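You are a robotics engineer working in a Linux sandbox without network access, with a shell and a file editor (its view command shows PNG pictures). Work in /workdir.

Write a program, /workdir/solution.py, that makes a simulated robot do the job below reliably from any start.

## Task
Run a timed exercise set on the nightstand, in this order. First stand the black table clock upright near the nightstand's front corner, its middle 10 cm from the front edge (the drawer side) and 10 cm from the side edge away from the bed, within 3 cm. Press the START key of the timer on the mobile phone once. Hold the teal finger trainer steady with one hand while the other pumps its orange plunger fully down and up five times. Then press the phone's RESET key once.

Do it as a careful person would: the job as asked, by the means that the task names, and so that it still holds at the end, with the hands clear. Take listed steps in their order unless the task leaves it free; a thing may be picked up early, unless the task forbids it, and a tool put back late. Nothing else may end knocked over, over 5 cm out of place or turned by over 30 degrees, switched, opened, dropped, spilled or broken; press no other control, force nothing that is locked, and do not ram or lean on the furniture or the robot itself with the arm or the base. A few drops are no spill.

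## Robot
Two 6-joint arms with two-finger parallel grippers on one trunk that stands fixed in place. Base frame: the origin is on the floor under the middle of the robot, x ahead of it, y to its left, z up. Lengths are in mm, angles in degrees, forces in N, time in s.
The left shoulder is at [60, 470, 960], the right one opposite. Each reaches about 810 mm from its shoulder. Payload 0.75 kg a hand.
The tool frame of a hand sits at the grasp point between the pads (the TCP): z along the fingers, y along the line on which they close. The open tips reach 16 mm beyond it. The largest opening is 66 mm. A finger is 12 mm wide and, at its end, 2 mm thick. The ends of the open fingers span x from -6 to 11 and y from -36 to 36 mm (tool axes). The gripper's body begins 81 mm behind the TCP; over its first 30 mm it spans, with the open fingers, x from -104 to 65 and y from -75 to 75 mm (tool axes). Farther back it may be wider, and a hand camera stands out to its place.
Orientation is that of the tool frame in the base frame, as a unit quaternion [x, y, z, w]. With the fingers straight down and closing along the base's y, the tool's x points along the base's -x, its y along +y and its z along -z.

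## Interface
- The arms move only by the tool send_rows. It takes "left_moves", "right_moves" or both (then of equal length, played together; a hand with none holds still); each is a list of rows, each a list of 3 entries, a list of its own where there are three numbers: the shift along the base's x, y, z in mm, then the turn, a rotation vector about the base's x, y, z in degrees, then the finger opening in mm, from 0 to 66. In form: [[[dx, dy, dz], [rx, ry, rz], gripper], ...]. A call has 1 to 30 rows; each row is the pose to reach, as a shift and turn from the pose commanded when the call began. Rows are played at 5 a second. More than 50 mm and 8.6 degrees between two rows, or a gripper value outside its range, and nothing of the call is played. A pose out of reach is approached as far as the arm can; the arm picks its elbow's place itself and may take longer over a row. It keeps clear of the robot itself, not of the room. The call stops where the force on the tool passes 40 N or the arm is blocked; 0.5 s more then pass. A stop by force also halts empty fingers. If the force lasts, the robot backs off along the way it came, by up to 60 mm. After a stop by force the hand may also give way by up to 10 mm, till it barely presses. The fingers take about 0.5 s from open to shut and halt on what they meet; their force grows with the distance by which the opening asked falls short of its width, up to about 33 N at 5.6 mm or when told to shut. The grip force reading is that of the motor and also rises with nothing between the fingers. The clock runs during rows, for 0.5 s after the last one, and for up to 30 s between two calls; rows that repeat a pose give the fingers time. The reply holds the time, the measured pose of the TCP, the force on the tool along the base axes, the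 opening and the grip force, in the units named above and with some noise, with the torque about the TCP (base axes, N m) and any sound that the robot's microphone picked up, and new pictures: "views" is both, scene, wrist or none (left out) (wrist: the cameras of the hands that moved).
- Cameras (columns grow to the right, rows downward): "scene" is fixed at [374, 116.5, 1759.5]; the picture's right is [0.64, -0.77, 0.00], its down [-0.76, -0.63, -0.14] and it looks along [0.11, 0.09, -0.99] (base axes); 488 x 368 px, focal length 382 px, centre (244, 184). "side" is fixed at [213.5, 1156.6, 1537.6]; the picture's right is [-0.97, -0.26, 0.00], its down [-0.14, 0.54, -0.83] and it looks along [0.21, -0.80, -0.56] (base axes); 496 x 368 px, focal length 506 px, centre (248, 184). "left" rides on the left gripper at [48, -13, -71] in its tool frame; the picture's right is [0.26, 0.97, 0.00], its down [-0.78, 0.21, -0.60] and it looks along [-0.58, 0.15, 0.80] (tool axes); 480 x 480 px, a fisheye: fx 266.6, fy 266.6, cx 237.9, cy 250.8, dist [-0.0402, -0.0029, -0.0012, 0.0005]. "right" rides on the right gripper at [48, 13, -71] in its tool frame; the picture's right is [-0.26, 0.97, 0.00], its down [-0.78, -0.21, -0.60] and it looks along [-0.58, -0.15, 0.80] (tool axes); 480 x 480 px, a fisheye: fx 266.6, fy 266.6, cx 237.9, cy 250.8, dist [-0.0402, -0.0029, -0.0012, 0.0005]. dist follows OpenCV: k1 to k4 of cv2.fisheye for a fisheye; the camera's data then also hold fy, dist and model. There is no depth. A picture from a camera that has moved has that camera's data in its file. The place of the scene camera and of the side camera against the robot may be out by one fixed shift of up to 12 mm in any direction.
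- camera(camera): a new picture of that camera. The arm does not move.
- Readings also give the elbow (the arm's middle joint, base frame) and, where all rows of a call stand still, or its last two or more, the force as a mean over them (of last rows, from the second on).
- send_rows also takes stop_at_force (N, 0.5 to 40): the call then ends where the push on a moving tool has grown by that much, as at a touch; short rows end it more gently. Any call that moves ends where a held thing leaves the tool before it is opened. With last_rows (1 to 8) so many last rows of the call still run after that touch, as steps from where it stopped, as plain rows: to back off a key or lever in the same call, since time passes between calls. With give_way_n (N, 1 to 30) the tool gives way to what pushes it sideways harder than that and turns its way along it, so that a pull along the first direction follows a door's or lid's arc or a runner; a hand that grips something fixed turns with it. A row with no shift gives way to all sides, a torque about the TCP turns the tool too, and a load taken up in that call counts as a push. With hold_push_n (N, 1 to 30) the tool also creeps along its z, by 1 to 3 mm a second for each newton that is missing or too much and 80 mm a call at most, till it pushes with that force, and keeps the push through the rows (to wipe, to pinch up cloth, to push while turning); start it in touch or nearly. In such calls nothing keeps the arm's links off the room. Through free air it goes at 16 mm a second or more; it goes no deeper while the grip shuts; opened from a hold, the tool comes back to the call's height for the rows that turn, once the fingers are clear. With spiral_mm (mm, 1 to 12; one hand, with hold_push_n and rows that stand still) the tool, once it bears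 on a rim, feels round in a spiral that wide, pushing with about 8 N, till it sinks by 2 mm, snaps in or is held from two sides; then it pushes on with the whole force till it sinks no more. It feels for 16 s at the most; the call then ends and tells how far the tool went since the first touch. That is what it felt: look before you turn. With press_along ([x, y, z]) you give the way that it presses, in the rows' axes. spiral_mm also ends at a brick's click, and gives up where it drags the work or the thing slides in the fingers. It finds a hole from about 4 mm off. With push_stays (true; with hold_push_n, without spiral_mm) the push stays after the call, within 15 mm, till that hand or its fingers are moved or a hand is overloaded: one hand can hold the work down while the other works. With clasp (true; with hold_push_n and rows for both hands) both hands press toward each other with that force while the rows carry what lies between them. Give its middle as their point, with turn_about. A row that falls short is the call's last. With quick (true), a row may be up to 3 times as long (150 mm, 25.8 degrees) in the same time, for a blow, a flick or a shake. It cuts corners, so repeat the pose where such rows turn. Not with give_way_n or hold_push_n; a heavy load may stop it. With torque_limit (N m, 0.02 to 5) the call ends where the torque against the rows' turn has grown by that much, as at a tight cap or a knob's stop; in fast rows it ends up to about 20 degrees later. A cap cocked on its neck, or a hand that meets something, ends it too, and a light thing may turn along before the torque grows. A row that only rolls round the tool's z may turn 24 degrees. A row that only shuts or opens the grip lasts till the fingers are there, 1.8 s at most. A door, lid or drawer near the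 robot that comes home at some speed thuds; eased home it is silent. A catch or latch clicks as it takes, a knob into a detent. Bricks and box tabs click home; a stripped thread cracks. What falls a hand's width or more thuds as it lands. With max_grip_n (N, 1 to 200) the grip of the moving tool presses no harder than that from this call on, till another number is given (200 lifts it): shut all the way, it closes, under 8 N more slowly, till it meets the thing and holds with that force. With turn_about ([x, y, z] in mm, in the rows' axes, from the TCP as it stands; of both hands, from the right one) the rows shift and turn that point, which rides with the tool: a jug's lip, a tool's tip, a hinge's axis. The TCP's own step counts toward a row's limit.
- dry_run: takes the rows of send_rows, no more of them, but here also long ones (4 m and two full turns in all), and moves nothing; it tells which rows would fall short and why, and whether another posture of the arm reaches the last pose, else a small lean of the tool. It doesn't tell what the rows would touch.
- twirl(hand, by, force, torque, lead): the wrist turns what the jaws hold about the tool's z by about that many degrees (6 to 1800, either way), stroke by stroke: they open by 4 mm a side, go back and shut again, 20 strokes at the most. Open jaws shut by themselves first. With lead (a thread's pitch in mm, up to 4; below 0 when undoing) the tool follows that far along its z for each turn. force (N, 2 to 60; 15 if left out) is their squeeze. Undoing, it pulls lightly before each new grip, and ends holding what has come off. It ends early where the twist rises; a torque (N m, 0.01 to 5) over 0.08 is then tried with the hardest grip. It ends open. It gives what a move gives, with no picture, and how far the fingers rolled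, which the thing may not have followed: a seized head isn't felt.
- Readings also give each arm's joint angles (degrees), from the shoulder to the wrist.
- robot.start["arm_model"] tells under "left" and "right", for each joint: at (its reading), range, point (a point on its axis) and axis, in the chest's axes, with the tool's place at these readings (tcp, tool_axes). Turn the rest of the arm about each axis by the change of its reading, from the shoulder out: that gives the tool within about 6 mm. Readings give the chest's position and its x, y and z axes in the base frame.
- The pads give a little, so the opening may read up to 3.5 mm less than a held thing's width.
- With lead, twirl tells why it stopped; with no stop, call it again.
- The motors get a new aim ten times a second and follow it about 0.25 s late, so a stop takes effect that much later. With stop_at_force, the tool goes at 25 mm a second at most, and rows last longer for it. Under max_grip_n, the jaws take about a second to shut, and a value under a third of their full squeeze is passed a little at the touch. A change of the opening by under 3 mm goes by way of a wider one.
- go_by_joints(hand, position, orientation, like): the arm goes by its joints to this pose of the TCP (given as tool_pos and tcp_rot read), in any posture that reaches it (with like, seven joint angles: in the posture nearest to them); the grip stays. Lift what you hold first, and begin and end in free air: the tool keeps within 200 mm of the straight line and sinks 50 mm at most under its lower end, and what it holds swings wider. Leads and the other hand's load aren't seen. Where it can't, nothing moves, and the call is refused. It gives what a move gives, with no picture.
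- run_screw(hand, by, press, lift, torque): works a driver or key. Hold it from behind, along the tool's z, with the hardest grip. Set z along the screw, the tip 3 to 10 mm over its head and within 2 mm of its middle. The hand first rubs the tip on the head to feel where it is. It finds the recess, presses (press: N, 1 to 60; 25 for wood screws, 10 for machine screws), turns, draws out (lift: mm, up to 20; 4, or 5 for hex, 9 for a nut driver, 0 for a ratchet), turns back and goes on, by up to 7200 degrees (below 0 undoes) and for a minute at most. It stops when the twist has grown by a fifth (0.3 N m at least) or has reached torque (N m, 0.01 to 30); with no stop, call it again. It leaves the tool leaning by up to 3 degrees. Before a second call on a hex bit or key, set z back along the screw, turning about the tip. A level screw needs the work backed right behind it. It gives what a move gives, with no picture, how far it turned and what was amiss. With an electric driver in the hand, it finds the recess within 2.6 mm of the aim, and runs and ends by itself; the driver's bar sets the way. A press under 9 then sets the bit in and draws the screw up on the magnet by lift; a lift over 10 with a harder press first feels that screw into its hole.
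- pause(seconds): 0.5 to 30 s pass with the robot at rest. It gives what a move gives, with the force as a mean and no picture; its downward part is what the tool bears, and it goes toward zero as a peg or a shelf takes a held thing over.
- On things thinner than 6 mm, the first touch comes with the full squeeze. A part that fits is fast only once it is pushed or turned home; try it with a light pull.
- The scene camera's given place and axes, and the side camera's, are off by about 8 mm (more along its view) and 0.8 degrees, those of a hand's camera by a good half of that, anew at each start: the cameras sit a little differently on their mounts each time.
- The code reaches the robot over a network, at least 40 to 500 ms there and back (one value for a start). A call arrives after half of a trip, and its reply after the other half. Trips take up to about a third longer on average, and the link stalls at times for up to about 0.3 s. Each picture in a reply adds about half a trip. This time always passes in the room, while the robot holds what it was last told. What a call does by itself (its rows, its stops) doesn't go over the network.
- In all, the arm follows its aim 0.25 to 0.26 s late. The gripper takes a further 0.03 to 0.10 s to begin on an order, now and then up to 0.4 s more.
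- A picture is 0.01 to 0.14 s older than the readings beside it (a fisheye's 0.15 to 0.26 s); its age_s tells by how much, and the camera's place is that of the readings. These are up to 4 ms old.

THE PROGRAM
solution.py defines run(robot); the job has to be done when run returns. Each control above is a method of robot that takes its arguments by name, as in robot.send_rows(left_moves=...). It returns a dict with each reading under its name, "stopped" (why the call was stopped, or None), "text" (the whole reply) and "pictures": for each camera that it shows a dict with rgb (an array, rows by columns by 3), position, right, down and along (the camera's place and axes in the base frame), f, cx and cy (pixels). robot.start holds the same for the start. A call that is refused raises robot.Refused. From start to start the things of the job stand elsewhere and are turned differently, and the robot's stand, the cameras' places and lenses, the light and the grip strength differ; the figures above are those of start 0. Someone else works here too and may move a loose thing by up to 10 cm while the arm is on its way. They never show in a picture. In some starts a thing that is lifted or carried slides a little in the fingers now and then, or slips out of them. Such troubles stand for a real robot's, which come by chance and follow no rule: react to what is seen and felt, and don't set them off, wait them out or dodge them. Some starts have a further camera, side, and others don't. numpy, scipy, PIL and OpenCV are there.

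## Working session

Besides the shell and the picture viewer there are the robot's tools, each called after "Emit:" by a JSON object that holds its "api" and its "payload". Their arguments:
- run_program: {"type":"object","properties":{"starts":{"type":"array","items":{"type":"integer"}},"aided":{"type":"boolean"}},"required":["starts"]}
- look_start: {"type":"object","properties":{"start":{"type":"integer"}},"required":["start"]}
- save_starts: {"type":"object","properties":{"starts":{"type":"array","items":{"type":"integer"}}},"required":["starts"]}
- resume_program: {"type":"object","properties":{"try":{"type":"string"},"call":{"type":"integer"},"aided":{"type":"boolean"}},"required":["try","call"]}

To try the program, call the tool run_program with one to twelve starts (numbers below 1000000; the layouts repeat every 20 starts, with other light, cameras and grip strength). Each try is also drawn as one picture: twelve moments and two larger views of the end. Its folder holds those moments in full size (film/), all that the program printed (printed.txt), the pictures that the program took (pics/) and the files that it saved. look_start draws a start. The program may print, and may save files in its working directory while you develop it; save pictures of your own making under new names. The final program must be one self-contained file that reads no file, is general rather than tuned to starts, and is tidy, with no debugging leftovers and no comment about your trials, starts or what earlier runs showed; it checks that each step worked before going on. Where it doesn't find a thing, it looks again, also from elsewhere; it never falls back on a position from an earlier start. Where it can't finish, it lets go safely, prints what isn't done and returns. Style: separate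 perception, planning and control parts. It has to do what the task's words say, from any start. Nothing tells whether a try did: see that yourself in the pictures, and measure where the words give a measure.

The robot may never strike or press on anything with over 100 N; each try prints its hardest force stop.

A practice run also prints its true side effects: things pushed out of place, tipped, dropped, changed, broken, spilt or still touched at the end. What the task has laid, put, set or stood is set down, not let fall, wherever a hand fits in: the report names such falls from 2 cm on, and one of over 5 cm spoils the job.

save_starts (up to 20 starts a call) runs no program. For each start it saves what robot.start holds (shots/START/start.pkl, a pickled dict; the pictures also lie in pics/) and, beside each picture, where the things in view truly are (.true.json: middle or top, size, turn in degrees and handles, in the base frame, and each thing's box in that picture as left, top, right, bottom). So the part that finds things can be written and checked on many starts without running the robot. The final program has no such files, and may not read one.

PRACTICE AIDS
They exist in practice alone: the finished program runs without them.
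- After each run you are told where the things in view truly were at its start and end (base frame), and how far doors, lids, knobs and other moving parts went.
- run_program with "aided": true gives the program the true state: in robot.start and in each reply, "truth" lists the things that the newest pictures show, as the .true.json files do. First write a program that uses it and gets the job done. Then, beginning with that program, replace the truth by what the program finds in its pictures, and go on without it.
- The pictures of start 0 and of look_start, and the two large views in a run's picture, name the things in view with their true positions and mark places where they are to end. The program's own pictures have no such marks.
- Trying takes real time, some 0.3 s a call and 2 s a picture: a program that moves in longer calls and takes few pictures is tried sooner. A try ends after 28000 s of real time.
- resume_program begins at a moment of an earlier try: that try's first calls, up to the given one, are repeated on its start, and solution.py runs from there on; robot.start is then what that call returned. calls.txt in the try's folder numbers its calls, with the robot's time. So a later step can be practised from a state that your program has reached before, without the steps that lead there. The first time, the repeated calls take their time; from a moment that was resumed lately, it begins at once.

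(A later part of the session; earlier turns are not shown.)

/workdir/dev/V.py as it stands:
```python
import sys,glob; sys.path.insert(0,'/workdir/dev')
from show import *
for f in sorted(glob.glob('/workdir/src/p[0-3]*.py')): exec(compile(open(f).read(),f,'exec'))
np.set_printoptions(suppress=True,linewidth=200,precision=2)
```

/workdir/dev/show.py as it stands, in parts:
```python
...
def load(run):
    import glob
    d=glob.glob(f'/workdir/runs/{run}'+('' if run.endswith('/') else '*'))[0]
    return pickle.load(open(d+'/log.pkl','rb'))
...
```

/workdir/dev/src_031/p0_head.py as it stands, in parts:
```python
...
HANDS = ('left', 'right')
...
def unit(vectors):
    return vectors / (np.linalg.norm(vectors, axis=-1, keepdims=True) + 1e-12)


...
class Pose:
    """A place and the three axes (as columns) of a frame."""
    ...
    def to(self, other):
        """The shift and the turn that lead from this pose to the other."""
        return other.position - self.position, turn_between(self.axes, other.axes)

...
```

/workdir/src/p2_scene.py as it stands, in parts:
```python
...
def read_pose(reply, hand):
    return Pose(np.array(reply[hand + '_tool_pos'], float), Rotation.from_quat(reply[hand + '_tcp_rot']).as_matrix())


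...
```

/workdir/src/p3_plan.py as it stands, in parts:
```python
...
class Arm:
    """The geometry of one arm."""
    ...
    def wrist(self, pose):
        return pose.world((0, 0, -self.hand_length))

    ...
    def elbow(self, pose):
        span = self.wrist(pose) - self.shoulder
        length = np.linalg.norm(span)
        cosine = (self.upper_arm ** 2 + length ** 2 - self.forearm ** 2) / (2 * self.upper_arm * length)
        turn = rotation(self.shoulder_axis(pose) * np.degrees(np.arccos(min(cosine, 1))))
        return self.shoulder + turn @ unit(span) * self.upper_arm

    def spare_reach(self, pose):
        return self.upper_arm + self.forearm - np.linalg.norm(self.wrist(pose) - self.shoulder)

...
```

```bash
cd /workdir; cat src/p4_control.py src/p5_job.py
```

```text
# =============================================================================
# Control: moving one hand
# =============================================================================

SAG, DROOP = 38., 10.  # how far a rising and a sinking arm stay under their command
RESTING_PULL, REACH_STIFFNESS = 4., 7.  # the inward force read at rest, and its growth for each mm that the reach trails


class Upset(Exception):
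    """Something was not as expected; the step has to look again and start over."""


class Link:
    """The robot, its newest readings and pictures, and the number of clicks that it has heard."""

    def __init__(self, robot):
        self.robot, self.reply, self.clicks = robot, robot.start, 0

    def call(self, control, **arguments):
        reply = getattr(self.robot, control)(**arguments)
        self.reply = {**self.reply, **reply}
        self.clicks += str(reply.get('heard')).count('click')
        return self.reply


class Hand:
    """Moves one arm. Poses are true ones; commands are in the terms of the arm's readings."""

    def __init__(self, link, scene, name):
        self.link, self.scene, self.name = link, scene, name
        self.arm = Arm(link.robot.start, name)
        self.command = self.reading
        self.opening = OPEN
        self.free_lag = 0.  # the lag when it last came down through free air

    @property
    def reading(self):
        return read_pose(self.link.reply, self.name)

    @property
    def pose(self):
        return self.scene.true_pose(self.reading, self.name)

    @property
    def tip(self):
        return self.pose.world(TIP)

    @property
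    def gap(self):
        return self.link.reply[self.name + '_finger_gap']

    @property
    def slack(self):
        """The command, drawn in till it no longer pulls the elbow open."""
        outward = unit((self.reading.position - self.arm.shoulder) * (1, 1, 0))
        pull = max(0, -outward @ self.link.reply[self.name + '_contact_force'] - RESTING_PULL)
        return self.command.moved(-outward * pull / REACH_STIFFNESS)

    @property
    def lag(self):
        """How far the hand stays above its command."""
        return self.reading.position[2] - self.command.position[2]

    @property
    def push(self):
        """The lag that comes from bearing on something; 2 mm of it are about 1 N."""
        return self.lag - self.free_lag

    def command_for(self, pose, rise=DROOP):
        return self.arm.swung(self.scene.reading_for(pose, self.name), rise)

    def send(self, control, command, **arguments):
        reply = self.link.call(control, **arguments)
        if reply['stopped'] or 'out of reach' in reply['text']:
            self.command = self.reading
            raise Upset(f"the {self.name} hand fell short ({reply['stopped'] or 'out of reach'})")
        self.command = command

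    def play(self, commands, opening=None, pace=35., rest=1, look=False):
        """Goes through the commands on straight lines, at pace mm a row."""
        self.opening = self.opening if opening is None else opening
        path = []
        for start, end in zip([self.command, *commands], commands):
            shift, turn = start.to(end)
            path += start.line_to(end, int(max(np.linalg.norm(shift) / pace, np.linalg.norm(turn) / 7)) + 1)
        path += path[-1:] * rest
        for first in range(0, len(path), 30):
            part = path[first:first + 30]
            rows = [[shift.tolist(), turn.tolist(), self.opening] for shift, turn in map(self.command.to, part)]
            views = 'wrist' if look and first + 30 >= len(path) else 'none'
            self.send('send_rows', part[-1], **{self.name + '_moves': rows}, views=views)

    def swing(self, rise, **options):
        self.play([self.arm.swung(self.command, rise)], **options)

    def wait(self, seconds):
        self.play([self.command], rest=round(5 * seconds) - 1)

    def lift(self, height, **options):
        """Swings up till the fingertips are about at that height."""
        for _ in range(4):
            self.swing(height - self.tip[2] + max(self.lag + SAG, 0), **options)
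            if self.tip[2] > height - 5:
                return
        raise Upset(f'the {self.name} hand does not rise')

    def withdraw(self):
        """Rises off what it touches and clear of all things."""
        if self.tip[2] < TRAVEL_HEIGHT - 20:
            clear = self.command_for(self.arm.above(self.pose, TRAVEL_HEIGHT), SAG)
            self.play([self.arm.swung(self.command, self.lag + SAG + 15), clear], rest=0)

    def travel(self, pose, **options):
        """Withdraws and goes across to the pose; going by the joints takes the wrist through straight."""
        self.withdraw()
        command = self.command_for(pose, SAG)
        posture = [*self.link.reply[self.name + '_joint angles'][:4], 0, 0, 0]
        with contextlib.suppress(self.link.robot.Refused):
            self.send('go_by_joints', command, hand=self.name, position=command.position.tolist(),
                      orientation=Rotation.from_matrix(command.axes).as_quat().tolist(), like=posture)
        self.play([command], **options)

    def check(self, name):
        """Tracks the named thing in the picture of the last move."""
        if not self.scene.track(self.link.reply, self.name, name):
            raise Upset(f'the {name} or a thing beside it is not where it was')

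    def steer(self, name, miss, tolerance):
        """Shifts the hand, looking each time, till the miss that it measures is small."""
        for _ in range(8):
            self.check(name)
            if np.linalg.norm(miss()) < tolerance:
                return
            if np.linalg.norm(miss()) > 35:
                break
            self.play([self.command.moved(miss())], rest=2, look=True)
        raise Upset(f'the {self.name} hand does not settle at the {name}')

    def hover(self, name, spot, axes, height=HOVER):
        """Brings the shut fingertips that high over the spot of the named thing, looking on the way."""
        def above(rise):
            point = self.scene.things[name].world(spot)
            return self.arm.above(Pose(point - axes @ TIP, axes), point[2] + rise)

        self.travel(above(TRAVEL_HEIGHT - TOP_HEIGHT - spot[2]), opening=SHUT, look=True)
        for rise in sorted({height, max(height, PLUNGER_TOP - spot[2] + HOVER)}, reverse=True):
            self.check(name)
            self.play([self.command_for(above(rise))], rest=2, look=True)
        self.free_lag = self.lag

    def aim(self, name, spot, tolerance):
        """Steers the hovering fingertips to where a swing down lands them on the spot."""
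        def miss():
            target = self.scene.things[name].world(spot)
            return (target - self.arm.swung(self.pose, target[2] - self.tip[2]).world(TIP)) * (1, 1, 0)

        self.steer(name, miss, tolerance)

    def lowered(self, height, push=0.):
        """The command that swings the fingertips down to the height, and pushes that hard there."""
        return self.arm.swung(self.slack, self.push - push - max(self.tip[2] - height, 0))

    def bear(self, push, pace, height=np.inf):
        """Swings down till it pushes that hard: straight to the height, if it is known, else in steps."""
        for _ in range(10):
            self.play([self.lowered(height, push)], pace=pace)
            if self.push > push - 4:
                return
            if self.tip[2] < TOP_HEIGHT + 20:
                break
        raise Upset(f'the {self.name} hand meets nothing')

    def sink(self, height):
        """Swings down in steps to a hard stop, which is trusted at once under that height.

        Returns a command that reaches the stop, and the fingertips' height there."""
        reaching, lowest = self.slack, self.tip[2]
        with contextlib.suppress(Upset):
            while self.push < 42:
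                self.play([self.arm.swung(self.slack, -6)], pace=10)
                sunk, lowest = lowest - self.tip[2], min(lowest, self.tip[2])
                if sunk > 0.7:
                    reaching = self.slack
                elif lowest < height:
                    break
        return self.arm.swung(reaching, -4), lowest

    def creep(self, height):
        """Presses a key whose top is at the height; returns whether it clicked.

        A tip that slides on a key makes it count twice. So the hand stops just above the key, with
        no pull left on its elbow, and is left to settle by its own weight."""
        clicks, heights = self.link.clicks, []
        for gap in (12., 3.5, 3.5):
            if self.tip[2] > height + gap + 1:
                self.play([self.lowered(height + gap)], pace=15)
                self.free_lag = self.lag
        while self.link.clicks == clicks:
            heights.append(self.tip[2])
            if self.push > 8 or len(heights) > 60:
                return False
            if len(heights) % 4 == 0 and heights[-4] - heights[-1] < 0.15:
                self.swing(-1.5)
            else:
                self.wait(1.2)
        self.wait(5.6)
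        return True


# =============================================================================
# Control: the job
# =============================================================================

STROKES = 5
HOLD_PUSH, PUMP_PUSH = 22., 23.
WEIGHT_SAG = 8.  # how much lower the hand hangs with the clock in it
# Poses from which the hands' cameras see the tabletop; the later ones serve for looking again.
LOOKOUTS = [{'left': Pose((300, 370, 1030), hand_axes(-55, 38)), 'right': Pose((340, -80, 1040), hand_axes(45, 27))},
            {'left': Pose((400, 330, 1010), hand_axes(-70, 35)), 'right': Pose((380, -60, 1000), hand_axes(30, 30))},
            {'left': Pose((260, 260, 1060), hand_axes(-35, 35)), 'right': Pose((400, -130, 1060), hand_axes(70, 32))}]
# Poses in which the open fingers stand out against the wall.
FINGER_CHECKS = {'left': [Pose((340, 330, 1040), hand_axes(heading, 55)) for heading in (-42, -25, -60)],
                 'right': [Pose((370, -130, 1060), hand_axes(heading, 55)) for heading in (10, -5, 25)]}


class Job:
    """The right hand moves the clock and holds the trainer; the left hand presses keys and pumps."""

    def __init__(self, robot):
        self.link, self.scene = Link(robot), Scene()
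        self.hands = self.left, self.right = [Hand(self.link, self.scene, name) for name in HANDS]
        self.clicked = {}  # for each key that has been pressed, whether it clicked
        self.exercise_plan = None
        self.slides = self.strokes = 0

    # ---- looking

    def calibrate_cameras(self):
        for hand in self.hands:
            best = 0.
            for pose in FINGER_CHECKS[hand.name]:
                hand.travel(pose, opening=OPEN, rest=2, look=True)
                opened = self.link.reply
                hand.play([hand.command], opening=SHUT, rest=4, look=True)
                mount, score = camera_mount(opened, self.link.reply, hand.name)
                if score > best:
                    self.scene.mounts[hand.name], best = mount, score
                if best > 0.68:
                    break

    def look_around(self):
        self.exercise_plan = None
        for lookout in LOOKOUTS:
            for hand in self.hands:
                hand.travel(lookout[hand.name], opening=OPEN, rest=2)
            cameras = self.link.robot.start['pictures']
            missing = self.scene.survey({camera: self.link.call('camera', camera=camera) for camera in cameras})
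            if not missing:
                return
        raise Failure('cannot find the ' + ' and the '.join(missing))

    # ---- the clock

    def clock_miss(self):
        return np.linalg.norm(self.scene.things['clock'].pose[:2] - self.scene.things['nightstand'].world(GOAL)[:2])

    def holds_clock(self):
        return self.right.opening == SHUT and 38 < self.right.gap < 58

    def approach_clock(self, grip):
        """Brings the open fingers round the clock; returns the grip that they have come to."""
        hand = self.right

        def backed(distance):
            return grasp_pose(self.scene.things['clock'], grip, distance)

        def miss():
            across = backed(0).axes[:, 1]
            return across * (across @ (backed(0).position - hand.pose.position))

        hand.travel(backed(APPROACH), opening=OPEN, look=True)
        hand.check('clock')
        hand.play([hand.command_for(backed(STANDOFF))], rest=2, look=True)
        hand.steer('clock', miss, 2.)
        hand.play([hand.command.moved(*hand.pose.to(backed(0)))], pace=15, rest=2)
        clock = self.scene.things['clock']
        return Pose(clock.local(hand.pose.position), yawed(-clock.pose[2]) @ hand.pose.axes)

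    def grip_clock(self):
        self.right.play([self.right.command], opening=SHUT, rest=5)
        self.right.free_lag = -DROOP - WEIGHT_SAG
        if not self.holds_clock():
            raise Upset('the fingers did not close on the clock')

    def lift_clock(self):
        """Returns how far the clock has slid in the fingers; after a long slide it had better be gripped anew."""
        hand, taken = self.right, self.right.pose
        hand.lift(hand.tip[2] + CARRY_LIFT, pace=20, look=True)
        slide = max(0, self.scene.clock_slide(self.link.reply, hand.name, taken))
        if slide > 10 and self.slides < 5:
            self.slides += 1
            raise Upset(f'the clock slid by {slide:.0f} mm in the fingers')
        return slide

    def carry_clock(self, place, slide):
        """Takes the lifted clock over the other things, till the hand is a little above the pose place."""
        hand = self.right
        for _ in range(3):
            with contextlib.suppress(Upset):
                hand.play([hand.command_for(place, CARRY_LIFT + slide + SAG)], pace=25)
                hand.play([hand.command_for(place, HOVER + slide + DROOP + WEIGHT_SAG)], pace=15, rest=2)
                hand.free_lag = hand.lag
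                return
            if not self.holds_clock():
                raise Upset('the clock slipped out of the fingers')

    def release_clock(self):
        """Opens the hand and backs it out; a clock that it holds is first lowered till its weight is taken."""
        hand = self.right
        if self.holds_clock():
            with contextlib.suppress(Upset):
                hand.bear(18, pace=6)
        hand.play([hand.command], opening=OPEN, rest=3)
        hand.play([hand.command_for(hand.pose.moved(-STANDOFF * hand.pose.axes[:, 2]), SAG)], pace=25, rest=0)

    def move_clock(self):
        grip, placed = plan_clock(self.scene, self.right.arm)
        place = grasp_pose(placed, self.approach_clock(grip))
        try:
            self.grip_clock()
            slide = self.lift_clock()
            self.carry_clock(place, slide)
        finally:
            self.release_clock()

    def place_clock(self, tolerance):
        """Moves the clock till it is seen standing within tolerance of its place."""
        moves = 0
        while self.clock_miss() > tolerance:
            if moves == 3:
                raise Failure('the clock does not come to stand at its place')
            self.move_clock()
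            self.look_around()
            moves += 1

    # ---- the timer

    def key_has_worked(self, key):
        """Judges by the timer's bar in the last picture, or else by the click."""
        full = self.scene.timer_is_full(self.link.reply, self.left.name)
        return self.clicked[key] if full is None else full == (key == 'RESET')

    def press_key(self, key):
        hand, spot = self.left, KEYS[key] + KEY_AIM
        hand.hover('phone', spot, plan_key(self.scene, hand.arm, key, self.right.arm.balls(self.right.pose)))
        hand.aim('phone', spot, 1.5)
        if key in self.clicked and self.key_has_worked(key):
            return
        self.clicked[key] = False
        self.clicked[key] = hand.creep(TOP_HEIGHT + spot[2])
        hand.lift(TOP_HEIGHT + spot[2] + HOVER, pace=45, rest=2, look=True)
        hand.check('phone')
        if not self.key_has_worked(key):
            raise Upset(f'the timer did not follow the {key} key')

    # ---- the trainer

    def prepare_exercise(self):
        """Brings the holding hand over the trainer, so that the set fits into the timer's run."""
        if self.exercise_plan is None:
            spot, holding, pumping = plan_exercise(self.scene, self.right.arm, self.left.arm)
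            self.right.hover('trainer', spot, holding, HOLD_HOVER)
            self.right.aim('trainer', spot, 2.5)
            self.exercise_plan = spot, pumping

    def check_hold(self):
        if self.right.push < HOLD_PUSH / 2 or abs(self.right.tip[2] - TOP_HEIGHT - TRAINER_TOP) > 8:
            raise Upset('the trainer is not held')

    def exercise(self):
        holder, pumper = self.right, self.left
        if self.strokes == STROKES:
            return
        self.prepare_exercise()
        spot, pumping = self.exercise_plan
        self.link.call('camera', camera=holder.name)
        holder.aim('trainer', spot, 4.)
        holder.bear(HOLD_PUSH, pace=10, height=TOP_HEIGHT + TRAINER_TOP)
        self.check_hold()
        pumper.hover('trainer', PLUNGER_TOP * UP, pumping)
        pumper.aim('trainer', PLUNGER_TOP * UP, 5.)
        self.pump()
        pumper.withdraw()
        holder.travel(LOOKOUTS[0][holder.name])

    def pump(self):
        """The first stroke feels for the plunger's stop; the others have to get as deep."""
        hand, stop = self.left, TOP_HEIGHT + PLUNGER_TOP - PLUNGER_TRAVEL
        down, bottom = hand.lowered(stop, PUMP_PUSH), -np.inf
        while self.strokes < STROKES:
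            self.check_hold()
            with contextlib.suppress(Upset):  # a stop by force lets the plunger back only a little
                hand.play([down], pace=25)
            down = hand.slack
            if hand.tip[2] > bottom + 0.5:
                down, bottom = hand.sink(stop + 1.5)
            if not stop - 7 < bottom < stop + 4:
                raise Upset('the plunger did not go fully down')
            self.strokes += 1
            hand.lift(bottom + PLUNGER_TRAVEL + 9)

    # ---- the whole

    def attempt(self, step, *arguments):
        """Runs the step; after an upset, it looks around and runs it again."""
        for number in range(8):
            try:
                if number:
                    self.look_around()
                return step(*arguments)
            except Upset as upset:
                print(f'Setback: {upset}.')
        raise Failure('too many setbacks')

    def finish(self):
        self.look_around()
        self.place_clock(26.)

    def run(self):
        steps = {'calibrate the hand cameras': (self.calibrate_cameras,),
                 'find the things': (self.look_around,),
                 'stand the clock at its place': (self.place_clock, 22.),
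                 'get ready to hold the trainer': (self.prepare_exercise,),
                 'press START': (self.press_key, 'START'),
                 'pump the trainer': (self.exercise,),
                 'press RESET': (self.press_key, 'RESET'),
                 'check that the clock still stands at its place': (self.finish,)}
        try:
            for name in list(steps):
                self.attempt(*steps[name])
                del steps[name]
        except (Failure, self.link.robot.Refused) as reason:
            for hand in self.hands:
                with contextlib.suppress(Upset, self.link.robot.Refused):
                    hand.travel(LOOKOUTS[0][hand.name])
            print(f'Stopped: {reason}. Not done: {"; ".join(steps)}. Strokes made: {self.strokes} of {STROKES}.')


def run(robot):
    Job(robot).run()
```

```bash
cd /workdir; cat dev/wrap.py dev/log.py dev/rep.py dev/replay.py dev/tblock.py dev/moves.py dev/ed.py dev/build.sh; ls runs | tail -12; ls runs/032_start61
```

```text
# ---- development logging ----
import pickle, sys, time, traceback
LOG = []
_call = Link.call
def call(self, control, **kw):
    fr = sys._getframe(1); names = []; hand = None; job = None; cmd = None
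    while fr is not None and not (fr.f_code.co_name == 'run' and 'robot' in fr.f_locals):
        me = fr.f_locals.get('self')
        if isinstance(me, Hand) and hand is None: hand = me; cmd = fr.f_locals['command'] if fr.f_code.co_name == 'send' else me.command
        if isinstance(me, Job): job = me
        if fr.f_code.co_name not in ('play', 'send', 'attempt', '<dictcomp>', 'run'): names.append(fr.f_code.co_name)
        fr = fr.f_back
    old = self.reply; n0 = self.clicks; self.reply = {**self.reply, 'heard': None}
    try: r = _call(self, control, **kw)
    except Exception as e: print('refused', control, names, str(e)[:200]); raise
    d = dict(r); d['kw'] = kw; d['control'] = control
    if d.get('pictures') is old.get('pictures'): d['pictures'] = {}
    if job:
        d['things'] = {n: t.pose.copy() for n, t in job.scene.things.items()}
        d['errors'] = dict(job.scene.errors); d['mounts'] = dict(job.scene.mounts)
        d['state'] = dict(strokes=job.strokes, clicked=dict(job.clicked), hands={h.name: (h.command.position, h.command.axes, h.opening, h.free_lag) for h in job.hands})
    if hand: d['hand'] = hand.name; d['cmd'] = (cmd.position, cmd.axes)
    LOG.append(('/'.join(names[::-1]), d))
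    return r
Link.call = call
_run = run
def run(robot):
    LOG.append(('start', robot.start))
    try: _run(robot)
    except Exception: traceback.print_exc(file=sys.stdout)
    finally: pickle.dump(LOG, open('log.pkl', 'wb'))
from U import *
def show(run,pat='',lo=0,hi=999):
    import re
    for i,(tag,r) in enumerate(load(run)):
        if 'hand' not in r or not re.search(pat,tag) or not lo<=i<=hi: continue
        h=r['hand']; p=read_pose(r,h); e=r['errors'][h] if 'errors' in r else np.zeros(6); tp=p.moved(e[:3],e[3:]); c=Pose(*r['cmd']); d,w=c.to(p)
        f=lambda v,k=1:' '.join(f'{x:.{k}f}' for x in v)
        now=[f"{t['name'].split()[1][:3]}={t['now']}" for t in r.get('truth',[]) if t.get('now')]
        print(f"{i} {r['time']:.1f} {'/'.join(x[:7] for x in tag.split('/')[-2:])}{'J' if r.get('control')=='go_by_joints' else ''} {h[0]} {f(tp.world(TIP))} |{f(d,0)} |F{f(r[h+'_contact_force'],0)} g{r[h+'_finger_gap']:.0f}",r.get('heard') or '',*now,(r['stopped'] or '')[:90],'REACH' if 'out of reach' in r['text'] else '','P' if r.get('pictures') else '')
if __name__=='__main__': show(sys.argv[1],*sys.argv[2:3],*map(int,sys.argv[3:]))
from replay import *
import re
def now(r,name):
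    v=[t['now'] for t in r.get('truth',[]) if name in t['name']]; return v[0] if v else None
def tip(r,h):
    e=r['errors'][h]; return read_pose(r,h).moved(e[:3],e[3:]).world(TIP)
def report(run):
    L=load(run); out=[run]; first=None
    F=max((np.linalg.norm(r[h+'_contact_force']),t.split('/')[-2:]) for t,r in L for h in HANDS)
    out.append(f"maxF {F[0]:.0f}@{F[1][0][:5]}")
    runs=[]
    for i,(t,r) in enumerate(L):
        if 'creep' in t:
            if 'creep' not in L[i-1][0]: runs.append([])
            runs[-1].append(i)
    for idx in runs:
        waits=[i for i in idx if 'wait' in L[i][0]]
        if not waits: out.append('\n  key: no wait'); continue
        ck=[i for i in idx if 'click' in str(L[i][1].get('heard'))]; j=idx[-1]+1
        while 'lift' in L[j+1][0]: j+=1
        n=sum(str(L[i][1].get('heard')).count('click') for i in idx); m=sum(str(L[i][1].get('heard')).count('click') for i in range(idx[-1]+1,j+1))
        r=L[ck[0] if ck else idx[-1]][1]; ph=PHONE.at(r['things']['phone']); p=ph.local(tip(r,'left')); key='START' if p[1]<0 else 'RESET'
        nudges=sum('swing' in L[i][0] for i in idx if i>waits[0])
        sc=scene_at(L[j][1]); ok=sc.track(L[j][1],'left','phone'); full=sc.timer_is_full(L[j][1],'left')
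        if key=='START' and first is None: first=r['time']
        e=L[idx[-1]][1]
        out.append(f"\n  {key} clicks {n}+{m} park {tip(L[waits[0]-1][1],'left')[2]-746.5:.1f} at{(p-KEYS[key]-(0,0,1)).round(1)} {r['time']-L[waits[0]-1][1]['time']:.0f}s nudges {nudges} sunk {tip(r,'left')[2]-tip(e,'left')[2]:.1f} key {now(r,key.lower())}->{now(e,key.lower())} bar {full}{'' if ok else ' UNTRACKED'}")
    P=[(t,r) for t,r in L if 'pump' in t]
    if P:
        seq=[now(r,'plunger') for t,r in P]
        out.append(f"\n  pump {' '.join('%g'%round(s,1) if s is not None else '%.0f'%tip(r,'left')[2] for s,(t,r) in zip(seq,P))} bottom {min(tip(r,'left')[2] for t,r in P):.1f} holdFz {min(r['right_contact_force'][2] for t,r in P):.0f}..{max(r['right_contact_force'][2] for t,r in P):.0f} z {tip(P[-1][1],'right')[2]:.0f} done {P[-1][1]['time']-(first or 0):.0f}s")
    for i,(t,r) in enumerate(L):
        if r.get('stopped') or 'out of reach' in r['text'] or (r.get('heard') and 'creep' not in t and 'press_key/lift' not in t): out.append(f"\n  ! {i} {t[-30:]} {str(r.get('stopped'))[:80]} {r.get('heard')} {'REACH' if 'out of reach' in r['text'] else ''}")
    print(*out)
if __name__=='__main__':
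    for a in sys.argv[1:]:
        for d in sorted(glob.glob(f'runs/{a}*')): report(d[5:]+'/')
from U import *
def scene_at(r):
    sc=Scene(); sc.errors=dict(r['errors']); sc.mounts=dict(r['mounts'])
    sc.things={m.name:m.at(r['things'][m.name]) for m in(PHONE,TRAINER,NIGHTSTAND,CLOCK) if m.name in r['things']}; return sc
def overlay(r,h):
    sc=scene_at(r); v=sc.view(r,h,True); th=list(sc.things.values()); fit([v],th,[],(24,16,10,6,4,3))
    return draw(v,th),f"{v.error.round(1)} "+' '.join(f"{t.name[:3]} {agreement([v],t,th):.2f}/{points_in_view(v,t,th)}" for t in th)
if __name__=='__main__':
    L=load(sys.argv[1]); ims=[];lab=[]
    for i in map(int,sys.argv[2:]):
        tag,r=L[i]; im,s=overlay(r,r['hand']); print(i,tag,s); ims.append(im); lab.append(i)
    save('dev/a.png',mont(ims,min(4,len(ims)),lab))
from replay import *
from tplan import desc
L=load(sys.argv[1]); start=L[0][1]; arms={h:Arm(start,h) for h in HANDS}
for i in map(int,sys.argv[2:]):
    t,r=L[i]; sc=scene_at(r); P={h:sc.true_pose(read_pose(r,h),h) for h in HANDS}; B={h:arms[h].balls(P[h]) for h in HANDS}
    d=cdist(B['left'][:,:3],B['right'][:,:3])-B['left'][:,3:]-B['right'][:,3]; k=np.unravel_index(d.argmin(),d.shape)
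    c=np.min([p.distance(sc.things['clock'].local(B['left'][:,:3]))-B['left'][:,3] for p in CLOCK.parts],0)
    print(i,t[-20:],'L',desc(arms['left'],P['left']),'R',desc(arms['right'],P['right']),f"mutual {d.min():.0f} {k} clock {c.min():.0f} ball {c.argmin()}",'Rtip',P['right'].world(TIP),'RF',r['right_contact_force'],'LT',r['left_wrist_torque'],[ (x['centre'],x['yaw'],x.get('tilt')) for x in r.get('truth',[]) if 'clock' in x['name']])
print({h:sc.errors[h] for h in HANDS},sc.things['clock'].pose)
from U import *
def moves(run):
    last={}
    for i,(tag,r) in enumerate(load(run)):
        for t in r.get('truth',[]):
            if t['name'] in('table clock','finger press trainer','mobile phone'):
                v=np.array([*t['centre'],t['yaw'],t['tilt']])
                if t['name'] in last and np.abs(v-last[t['name']]).max()>2: print(' ',i,r['time'],tag[-28:],t['name'],last[t['name']],'->',v)
                if t['name'] not in last or np.abs(v-last[t['name']]).max()>2: last[t['name']]=v
if __name__=='__main__': moves(sys.argv[1])
def sub(f,a,b):
    s=open(f).read(); assert s.count(a)==1,(f,a,s.count(a)); open(f,'w').write(s.replace(a,b))
def between(f,a,b,new):
    s=open(f).read(); i=s.index(a); j=s.index(b,i) if b else len(s); open(f,'w').write(s[:i]+new+s[j:])
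P0,P1,P2,P3,P4,P5=['src/p%s.py'%n for n in('0_head','1_vision','2_scene','3_plan','4_control','5_job')]
cd /workdir; if [ "$1" = final ]; then cat src/p*.py > solution.py; else cat src/p*.py dev/wrap.py $1 > solution.py; fi; python -m py_compile solution.py && wc -l solution.py; rm -rf __pycache__
031_start51
031_start52
031_start53
031_start54
031_start55
031_start56
032_start24
032_start42
032_start57
032_start59
032_start61
032_start67
calls.txt
film
film.png
log.pkl
pics
printed.txt
solution.py
```

```bash
cd /workdir; cat runs/032_start61/printed.txt; python dev/log.py 032_start61/ '' 0 75; python dev/moves.py 032_start61/
```

```text
Setback: the clock slid by 67 mm in the fingers.
Setback: the right hand fell short (stopped in row 5 (right hand): the force on the tool passed its limit at 40 N (the readings are from after the stop); the commanded pose is now the measured one).
Setback: the right hand fell short (stopped in row 5 (right hand): the force on the tool passed its limit at 40 N (the readings are from after the stop); the commanded pose is now the measured one).
Setback: the right hand fell short (stopped in row 5 (right hand): the force on the tool passed its limit at 40 N (the readings are from after the stop); the commanded pose is now the measured one).
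Setback: the right hand fell short (stopped in row 5 (right hand): the force on the tool passed its limit at 40 N (the readings are from after the stop); the commanded pose is now the measured one).
Setback: the right hand fell short (stopped in row 5 (right hand): the force on the tool passed its limit at 40 N (the readings are from after the stop); the commanded pose is now the measured one).
Setback: the right hand fell short (stopped in row 6 (right hand): the force on the tool passed its limit at 40 N (the readings are from after the stop); the commanded pose is now the measured one).
Setback: the right hand fell short (stopped in row 5 (right hand): the force on the tool passed its limit at 40 N (the readings are from after the stop); the commanded pose is now the measured one).
Stopped: too many setbacks. Not done: stand the clock at its place; get ready to hold the trainer; press START; pump the trainer; press RESET; check that the clock still stands at its place. Strokes made: 0 of 5.
1 2.2 calibra/travelJ l 335.6 325.7 1056.4 |1 -1 -5 |F9 -3 6 g66    
2 3.5 calibra/travel l 335.5 325.9 1056.0 |1 -1 -5 |F9 -3 5 g66    P
3 5.8 calibra l 335.7 327.0 1055.6 |1 -0 -6 |F9 1 3 g0    P
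4 9.3 calibra/travelJ r 375.6 -135.1 1065.8 |2 2 -15 |F7 15 4 g66    
5 10.7 calibra/travel r 375.3 -135.3 1065.9 |2 2 -15 |F7 14 4 g66    P
6 13.0 calibra r 375.2 -135.1 1066.1 |2 2 -15 |F6 12 3 g0    P
7 15.8 look_ar/travelJ l 288.5 367.9 1041.2 |-1 -0 -8 |F2 -2 -8 g0    
8 17.6 look_ar/travel l 288.6 368.9 1041.7 |-1 1 -8 |F4 -1 -4 g66    
9 19.5 look_ar/travelJ r 332.9 -88.7 1052.5 |-2 -2 -7 |F-9 -13 -8 g0    
10 21.3 look_ar/travel r 333.6 -88.5 1052.6 |-2 -2 -6 |F-5 -7 -3 g66    
15 33.2 approac/travelJ r 461.8 -29.8 906.9 |-1 1 -2 |F1 4 5 g66    
16 34.4 approac/travel r 461.7 -29.9 906.0 |-1 1 -3 |F-1 3 5 g66    P
17 36.4 move_cl/approac r 500.6 -7.9 823.4 |-4 -2 -10 |F-12 -14 5 g66    P
18 39.0 move_cl/approac r 553.9 23.5 766.8 |-5 -3 -12 |F-14 -19 7 g66    
19 41.1 move_cl/grip_cl r 554.2 23.2 766.7 |-5 -3 -12 |F-7 -10 5 g48    
20 43.9 lift/swing r 565.1 33.3 838.1 |-6 -7 -55 |F0 -1 -12 g48    P
21 45.1 lift/swing r 567.7 35.1 855.2 |-5 -6 -55 |F6 6 -12 g48    P
22 48.4 release/bear r 565.5 33.0 836.1 |-4 -5 -19 |F-11 -15 3 g48    
23 50.2 release/bear r 566.5 33.5 835.3 |0 -1 -1 |F-8 -7 8 g48    
24 52.8 move_cl/release r 566.0 33.3 835.2 |0 -1 -1 |F-3 -5 0 g66    
25 54.6 move_cl/release r 515.2 -1.1 892.1 |1 -2 -30 |F13 15 -6 g66    
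26 55.6 look_ar/travelJ l 289.3 369.4 1045.8 |1 1 -4 |F8 2 7 g66    
27 56.9 look_ar/travel l 289.2 369.2 1045.8 |1 1 -4 |F7 2 6 g66    
28 58.1 travel/withdra r 515.5 0.4 920.4 |-0 -0 -31 |F12 14 -5 g66    
29 59.9 look_ar/travelJ r 339.2 -83.8 1043.4 |4 4 -16 |F10 15 4 g66    
30 61.3 look_ar/travel r 338.2 -84.2 1043.0 |3 3 -16 |F9 13 2 g66    
35 72.3 approac/travelJ r 473.4 -22.0 913.5 |-2 -0 -4 |F0 2 6 g66    
36 73.5 approac/travel r 473.5 -22.2 912.8 |-2 -0 -5 |F-1 1 6 g66    P
37 75.4 move_cl/approac r 512.8 0.3 830.0 |-4 -4 -11 |F-12 -16 4 g66    P
38 78.0 move_cl/approac r 566.2 35.0 775.3 |-4 -2 -13 |F-18 -21 5 g66    
39 80.2 move_cl/grip_cl r 566.6 34.7 775.1 |-4 -3 -13 |F-11 -13 5 g48    
40 81.8 lift/swing r 565.6 32.4 775.5 |-15 -16 -126 |F-15 -17 2 g48  stopped in row 5 (right hand): the force on the tool passed its limit at 40 N (the reading  P
41 83.1 release/bear r 565.6 32.2 775.1 |2 2 -0 |F17 20 -4 g48    
42 84.8 move_cl/release r 563.0 30.6 770.2 |-1 0 -5 |F2 3 -3 g66    
43 86.6 move_cl/release r 523.1 5.8 853.1 |5 0 -11 |F14 17 -6 g66    
44 87.6 look_ar/travelJ l 288.3 368.7 1045.4 |0 0 -4 |F6 0 6 g66    
45 88.9 look_ar/travel l 288.6 368.8 1045.5 |0 1 -4 |F6 -2 3 g66    
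46 90.5 travel/withdra r 521.3 8.6 943.3 |7 5 -8 |F13 15 -5 g66    
47 92.2 look_ar/travelJ r 339.5 -83.7 1043.5 |5 4 -16 |F10 14 3 g66    
48 93.7 look_ar/travel r 337.8 -84.2 1042.6 |3 3 -17 |F10 12 1 g66    
53 103.6 approac/travelJ r 472.2 -23.3 914.6 |-1 -0 -3 |F2 4 6 g66    
54 104.8 approac/travel r 472.3 -23.3 914.2 |-1 -0 -3 |F-0 2 6 g66    P
55 106.7 move_cl/approac r 511.6 -0.5 830.8 |-4 -3 -10 |F-11 -16 6 g66    P
56 109.3 move_cl/approac r 563.9 32.7 775.3 |-5 -2 -12 |F-18 -20 7 g66    
57 111.4 move_cl/grip_cl r 564.2 32.3 775.4 |-5 -2 -12 |F-14 -19 7 g48    
58 113.1 lift/swing r 563.0 30.3 775.3 |-16 -15 -126 |F-13 -16 1 g48  stopped in row 5 (right hand): the force on the tool passed its limit at 40 N (the reading  P
59 114.3 release/bear r 563.3 30.1 775.1 |2 1 -0 |F14 19 -2 g48    
60 116.1 move_cl/release r 561.3 28.2 770.7 |-0 -0 -5 |F6 9 -4 g66    
61 117.8 move_cl/release r 519.9 3.9 853.5 |4 0 -11 |F13 18 -6 g66    
62 118.8 look_ar/travelJ l 288.2 369.2 1045.6 |0 1 -4 |F2 0 -2 g66    
63 120.2 look_ar/travel l 288.2 369.1 1045.7 |0 1 -4 |F2 1 -1 g66    
64 121.7 travel/withdra r 518.6 4.7 941.7 |8 4 -10 |F14 16 -3 g66    
65 123.5 look_ar/travelJ r 339.7 -83.3 1043.6 |5 4 -16 |F10 15 3 g66    
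66 124.9 look_ar/travel r 338.7 -84.1 1043.3 |4 3 -16 |F10 14 3 g66    
71 135.7 approac/travelJ r 466.8 -23.5 909.8 |-1 1 -2 |F2 4 5 g66    
72 136.8 approac/travel r 465.3 -23.6 907.3 |-2 1 -4 |F-3 -5 3 g66    P
73 138.8 move_cl/approac r 507.8 -3.3 827.8 |-5 -3 -11 |F-12 -13 6 g66    P
74 141.4 move_cl/approac r 564.3 31.3 775.5 |-5 -2 -12 |F-12 -16 8 g66    
75 143.5 move_cl/grip_cl r 565.6 30.5 775.6 |-4 -3 -12 |F-9 -12 6 g48    
  20 43.9 _clock/lift_clock/lift/swing table clock [ 551.   15.  802. -149.    0.] -> [ 562.   25.  805. -149.    0.]
  21 45.1 _clock/lift_clock/lift/swing table clock [ 562.   25.  805. -149.    0.] -> [ 565.   27.  822. -149.    1.]
  22 48.4 ove_clock/release_clock/bear table clock [ 565.   27.  822. -149.    1.] -> [ 562.   24.  803. -149.    0.]
  59 114.3 ove_clock/release_clock/bear table clock [ 562.   24.  803. -149.    0.] -> [ 560.   21.  802. -150.    0.]
  76 145.2 _clock/lift_clock/lift/swing table clock [ 560.   21.  802. -150.    0.] -> [ 561.   21.  806. -150.    0.]
  78 148.3 ock/move_clock/release_clock table clock [ 561.   21.  806. -150.    0.] -> [ 560.   21.  802. -150.    0.]
  94 176.7 _clock/lift_clock/lift/swing table clock [ 560.   21.  802. -150.    0.] -> [ 560.   18.  803. -151.    0.]
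  112 209.8 _clock/lift_clock/lift/swing table clock [ 560.   18.  803. -151.    0.] -> [ 559.   18.  806. -151.    0.]
  114 212.8 ock/move_clock/release_clock table clock [ 559.   18.  806. -151.    0.] -> [ 559.   18.  802. -151.    0.]
  130 242.8 _clock/lift_clock/lift/swing table clock [ 559.   18.  802. -151.    0.] -> [ 560.   18.  808. -151.    1.]
  132 245.7 ock/move_clock/release_clock table clock [ 560.   18.  808. -151.    1.] -> [ 560.   22.  802. -150.    0.]
  148 275.3 _clock/lift_clock/lift/swing table clock [ 560.   22.  802. -150.    0.] -> [ 561.   22.  806. -151.    0.]
  150 278.3 ock/move_clock/release_clock table clock [ 561.   22.  806. -151.    0.] -> [ 564.   24.  802. -151.    0.]
```

View /workdir/runs/032_start61/film.png

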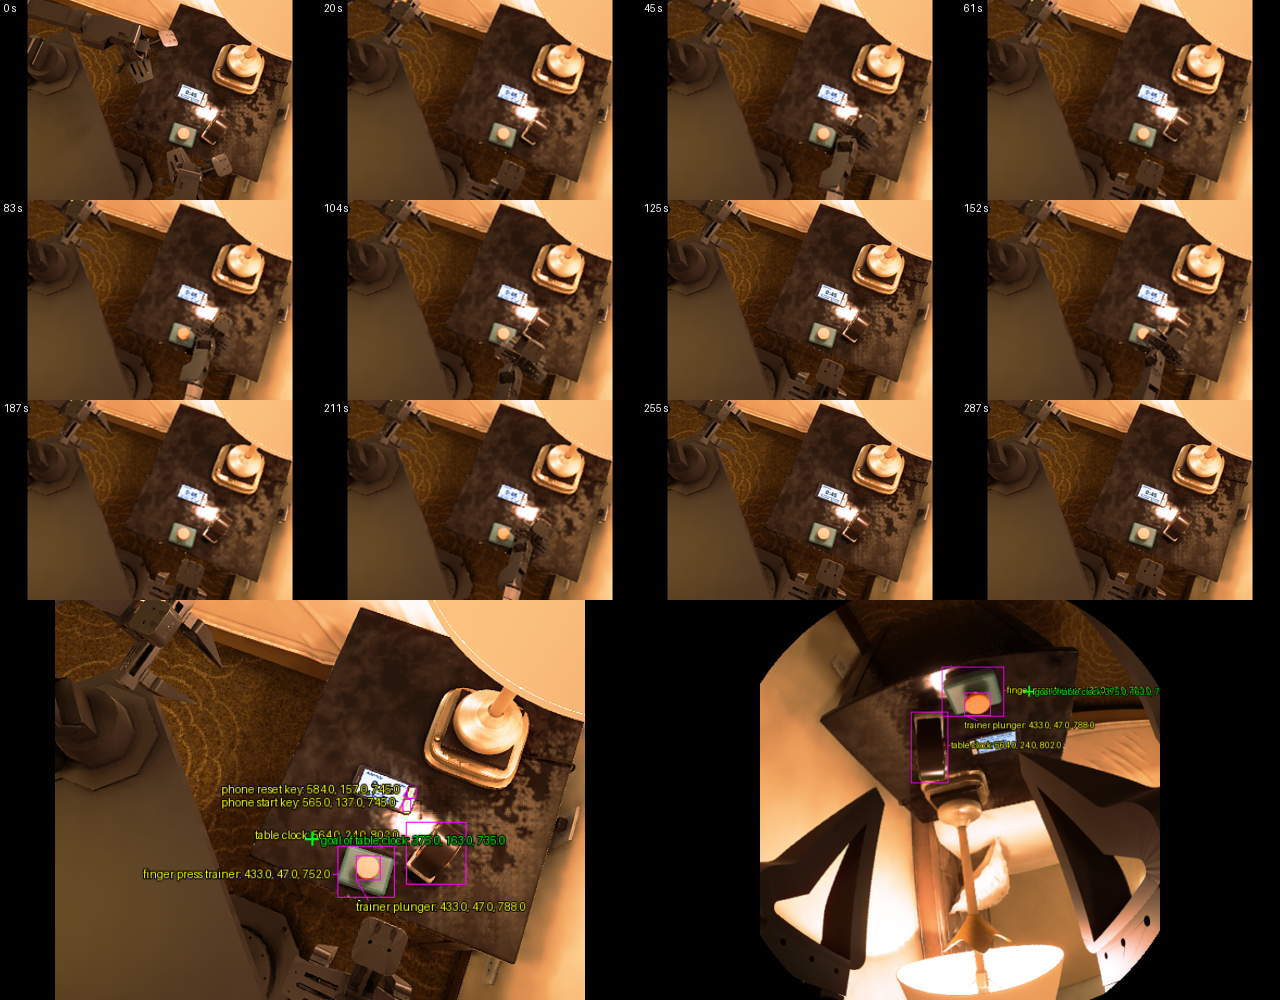

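```bash
cd /workdir; cat > dev/tj.py <<'E'
from replay import *
L=load(sys.argv[1]); start=L[0][1]; arms={h:Arm(start,h) for h in HANDS}
for i in map(int,sys.argv[2:]):
    t,r=L[i]; h=r['hand']; a=arms[h]; p=read_pose(r,h); c=Pose(*r['cmd'])
    bend=np.degrees(np.arccos(unit(a.wrist(p) - a.elbow(p)) @ p.axes[:, 2]))
    print(i,t[-22:],r[h+'_joint angles'],'spare %.0f/%.0f bend %.0f'%(a.spare_reach(p),a.spare_reach(c),bend),'tilt %.0f'%np.degrees(np.arccos(-p.axes[2,2])),'F',r[h+'_contact_force'],'T',r[h+'_wrist_torque'],'turnlag',c.to(p)[1].round(1))
E
python dev/tj.py 032_start61/ 17 18 19 20 21 22 38 39 40 41 56 57 58 74 75 76 93 94 111 112 129 130 147 148; cat dev/U.py | head -40; python dev/rep.py 032 | cut -c1-220 | grep -v '^  !'
```

```text
17 e_clock/approach_clock [50.4, 40.4, 0.0, 84.3, -52.9, 15.7, 62.5] spare 119/116 bend 16 tilt 47 F [-11.6, -13.8, 5.1] T [0.09, -0.05, 0.17] turnlag [-0.7  0.7 -0.1]
18 e_clock/approach_clock [48.1, 57.1, 0.0, 62.7, -37.2, 17.9, 45.3] spare 60/58 bend 18 tilt 47 F [-13.5, -19.2, 7.1] T [0.31, -0.19, 0.26] turnlag [-0.9  0.8  0.3]
19 /move_clock/grip_clock [48.1, 57.1, 0.0, 62.6, -37.0, 18.2, 45.1] spare 60/58 bend 18 tilt 47 F [-7.1, -9.8, 5.2] T [0.19, -0.18, 0.12] turnlag [-1.   0.9  0.2]
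20 /lift_clock/lift/swing [48.1, 51.1, 0.0, 62.8, -37.0, 18.4, 45.4] spare 61/58 bend 18 tilt 52 F [0.0, -1.3, -12.3] T [0.16, -0.13, 0.2] turnlag [-3.6  3.4 -0.1]
21 /lift_clock/lift/swing [48.1, 49.8, 0.0, 62.7, -37.7, 18.5, 45.9] spare 60/58 bend 19 tilt 54 F [5.7, 5.6, -11.7] T [0.01, 0.11, -0.09] turnlag [-3.7  3.2 -0.3]
22 ock/release_clock/bear [48.1, 51.3, 0.0, 62.6, -37.5, 18.5, 46.0] spare 60/58 bend 18 tilt 52 F [-10.8, -15.0, 3.0] T [0.33, -0.02, 0.18] turnlag [-1.4  1.4 -0.3]
38 e_clock/approach_clock [47.9, 59.9, 0.0, 55.1, -29.7, 21.6, 36.9] spare 44/43 bend 22 tilt 47 F [-17.5, -20.8, 5.0] T [0.31, -0.26, 0.2] turnlag [-0.8  1.1  0.3]
39 /move_clock/grip_clock [47.9, 59.9, 0.0, 55.0, -30.2, 21.7, 37.3] spare 44/43 bend 22 tilt 47 F [-10.8, -12.6, 5.4] T [0.03, -0.13, 0.01] turnlag [-0.8  1.   0. ]
40 /lift_clock/lift/swing [47.9, 59.5, 0.0, 55.6, -30.1, 22.1, 37.4] spare 45/43 bend 22 tilt 47 F [-14.6, -16.9, 1.5] T [0.36, -0.36, 0.17] turnlag [-7.8  7.4 -0.2]
41 ock/release_clock/bear [47.9, 59.4, 0.0, 55.9, -30.9, 21.7, 38.3] spare 46/48 bend 22 tilt 47 F [17.4, 20.5, -4.4] T [-0.41, 0.32, -0.31] turnlag [ 0.1 -0.2 -0.1]
56 e_clock/approach_clock [48.1, 59.3, 0.0, 56.5, -32.6, 21.2, 40.4] spare 47/45 bend 21 tilt 47 F [-17.6, -20.0, 7.1] T [0.3, -0.2, 0.22] turnlag [-0.8  1.   0.1]
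57 /move_clock/grip_clock [48.1, 59.3, 0.0, 56.3, -32.6, 21.5, 40.5] spare 46/45 bend 21 tilt 47 F [-14.5, -18.7, 6.6] T [0.47, -0.16, 0.27] turnlag [-0.9  1.1 -0. ]
58 /lift_clock/lift/swing [48.1, 58.9, 0.0, 56.9, -32.8, 21.7, 41.0] spare 48/45 bend 22 tilt 47 F [-12.6, -15.9, 0.7] T [0.42, -0.29, 0.28] turnlag [-7.9  7.4 -0.4]
74 e_clock/approach_clock [48.4, 58.3, 0.0, 60.1, -44.1, 17.7, 52.4] spare 54/52 bend 18 tilt 50 F [-12.4, -16.4, 8.4] T [0.24, -0.01, 0.14] turnlag [-1.   0.8  0.3]
75 /move_clock/grip_clock [48.3, 58.4, 0.0, 59.9, -43.9, 17.8, 52.1] spare 54/52 bend 18 tilt 50 F [-9.3, -11.6, 5.8] T [0.28, -0.25, 0.2] turnlag [-1.   0.8  0.1]
76 /lift_clock/lift/swing [48.3, 57.9, 0.0, 60.2, -43.4, 17.8, 52.1] spare 55/52 bend 18 tilt 50 F [-1.1, -1.8, -2.0] T [0.3, -0.12, 0.33] turnlag [-7.4  7.1 -0.1]
93 /move_clock/grip_clock [48.2, 59.0, 0.0, 57.0, -34.7, 21.6, 43.1] spare 48/46 bend 22 tilt 47 F [-12.4, -16.0, 4.6] T [0.34, -0.27, 0.28] turnlag [-0.9  1.   0.2]
94 /lift_clock/lift/swing [48.1, 58.5, 0.0, 57.8, -35.1, 21.9, 43.9] spare 50/46 bend 22 tilt 47 F [-12.1, -16.6, 1.7] T [0.3, -0.19, 0.19] turnlag [-7.8  7.4 -0.5]
111 /move_clock/grip_clock [48.5, 57.9, 0.0, 60.9, -46.9, 18.0, 56.0] spare 56/55 bend 18 tilt 50 F [-8.9, -11.8, 6.3] T [0.22, -0.17, 0.19] turnlag [-0.9  0.9  0.2]
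112 /lift_clock/lift/swing [48.5, 57.2, 0.0, 61.4, -47.1, 18.1, 56.6] spare 57/55 bend 18 tilt 50 F [-3.8, -5.5, -1.0] T [0.25, -0.11, 0.31] turnlag [-7.5  7.1 -0.2]
129 /move_clock/grip_clock [48.5, 58.1, 0.0, 60.5, -47.0, 18.8, 56.6] spare 55/54 bend 19 tilt 50 F [-1.2, -2.2, 4.9] T [-0.13, 0.18, -0.15] turnlag [-0.8  0.6 -0.2]
130 /lift_clock/lift/swing [48.5, 57.3, 0.0, 60.8, -46.1, 18.9, 56.0] spare 56/54 bend 19 tilt 50 F [-2.4, -3.5, -1.1] T [0.29, -0.16, 0.31] turnlag [-7.5  6.9 -0.3]
147 /move_clock/grip_clock [48.6, 58.4, 0.0, 59.6, -43.6, 18.6, 52.3] spare 54/52 bend 19 tilt 50 F [-10.5, -13.4, 5.6] T [0.16, -0.02, 0.3] turnlag [-0.9  1.   0.2]
148 /lift_clock/lift/swing [48.6, 58.0, 0.0, 59.9, -44.8, 18.8, 53.9] spare 54/52 bend 19 tilt 50 F [-1.7, -3.3, -0.9] T [0.28, -0.11, 0.28] turnlag [-7.5  6.9 -0.4]
from V import *
MOUNTS=pickle.load(open('dev/mounts.pkl','rb'))
def mkview(p,r,c,mount=np.zeros(6)):
    pos,A=camera_pose(p)
    if c in('scene','side'): v=View(p,pos,A,pos,np.zeros(6),[9,9,11,.6,.6,.6])
    else:
        t=read_pose(r,c); R=t.axes
        v=View(p,pos+R@mount[:3],R@rotation(mount[3:])@R.T@A,t.position,np.zeros(6),[6,6,6,3,3,3])
        for s in finger_shapes(r[c+'_finger_gap']): v.blank(t.world(filled(s)),4)
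    v.name=c
    return v
def truth_of(run):
    T={}
    for tag,r in load(run):
        for t in r.get('truth',[]): T[t['name']]=t
    return T
def true_poses(T):
    f=lambda k:np.array((*T[k]['centre'][:2],T[k]['yaw']))
    top=np.array(T['nightstand top']['top'][:2])+np.array([.7071,-.7071])*158.9+np.array([.7071,.7071])*15.7
    return dict(nightstand=np.array((*top,45)),phone=f('mobile phone'),trainer=f('finger press trainer'),clock=f('table clock'))
def draw(v,things,k=1):
    im=cv2.resize(gam(v.image.clip(0,255)),None,fx=k,fy=k); im[cv2.resize(v.usable,None,fx=k,fy=k)==0]//=2
    for t in things:
        m=matched_outline(v,t,things,3)
        if m is None: continue
        for p,o,c in zip(m[1],m[3],m[4]): cv2.circle(im,(int((p[0]+.5)*k),int((p[1]+.5)*k)),1,(0,255,0) if c*np.exp(-(o/1.8)**2)>.4 else (255,0,0),-1 if k>1 else 0)
    return im
032_start24/ maxF 26@exerc 
  START clicks 1+0 park 2.6 at[-1.6 -0.8  0.3] 20s nudges 0 sunk 0.3 key 0.7->1.0 bar False 
  RESET clicks 1+0 park 4.1 at[-1.8 -0.1 -0.4] 18s nudges 0 sunk 0.3 key 0.7->1.0 bar True 
  pump 13.5 15 15 -0 15 -0 15 -0 15 -0 15 -0 bottom 783.4 holdFz 13..15 z 770 done 34s
032_start42/ maxF 25@exerc 
  START clicks 1+0 park 3.1 at[-1.4  1.2 -0.3] 19s nudges 0 sunk 0.3 key 0.7->1.0 bar False 
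  RESET clicks 1+0 park 3.5 at[-2.4  1.9 -0.4] 15s nudges 0 sunk 0.5 key 0.7->1.0 bar True 
  pump 14.7 15 -0 15 -0 15 -0 15 -0 15 -0 bottom 784.4 holdFz 13..14 z 768 done 36s
032_start57/ maxF 31@exerc 
  START clicks 1+0 park 3.0 at[-2.5 -0.1 -0.6] 18s nudges 0 sunk 0.4 key 0.7->1.0 bar False 
  RESET clicks 1+0 park 2.7 at[-4.3  0.4  0. ] 17s nudges 0 sunk 0.4 key 0.6->1.0 bar True 
  pump 14.2 15 15 -0 15 -0 15 -0 15 -0 15 -0 bottom 784.2 holdFz 11..14 z 769 done 42s
032_start59/ maxF 26@exerc 
  START clicks 1+0 park 3.6 at[-0.3  0.6 -0.1] 28s nudges 0 sunk 0.3 key 0.7->1.0 bar False 
  RESET clicks 1+0 park 3.6 at[-2.7  1.5 -0.4] 25s nudges 0 sunk 0.3 key 0.7->1.0 bar True 
  pump 13.3 15 15 -0 15 -0 15 -0 15 -0 15 -0 bottom 784.2 holdFz 13..15 z 768 done 34s
032_start61/ maxF 28@move_ 
032_start67/ maxF 29@exerc 
  START clicks 1+0 park 1.9 at[-0.8 -1.2 -0.1] 16s nudges 0 sunk 0.4 key 0.6->1.0 bar None 
  RESET clicks 1+0 park 1.5 at[-1.4 -1.4 -0.4] 10s nudges 0 sunk 0.4 key 0.7->1.0 bar True 
  pump 13.4 14.9 15 -0 15 -0 15 -0 15 -0 15 -0 bottom 784.7 holdFz 12..14 z 770 done 37s
```

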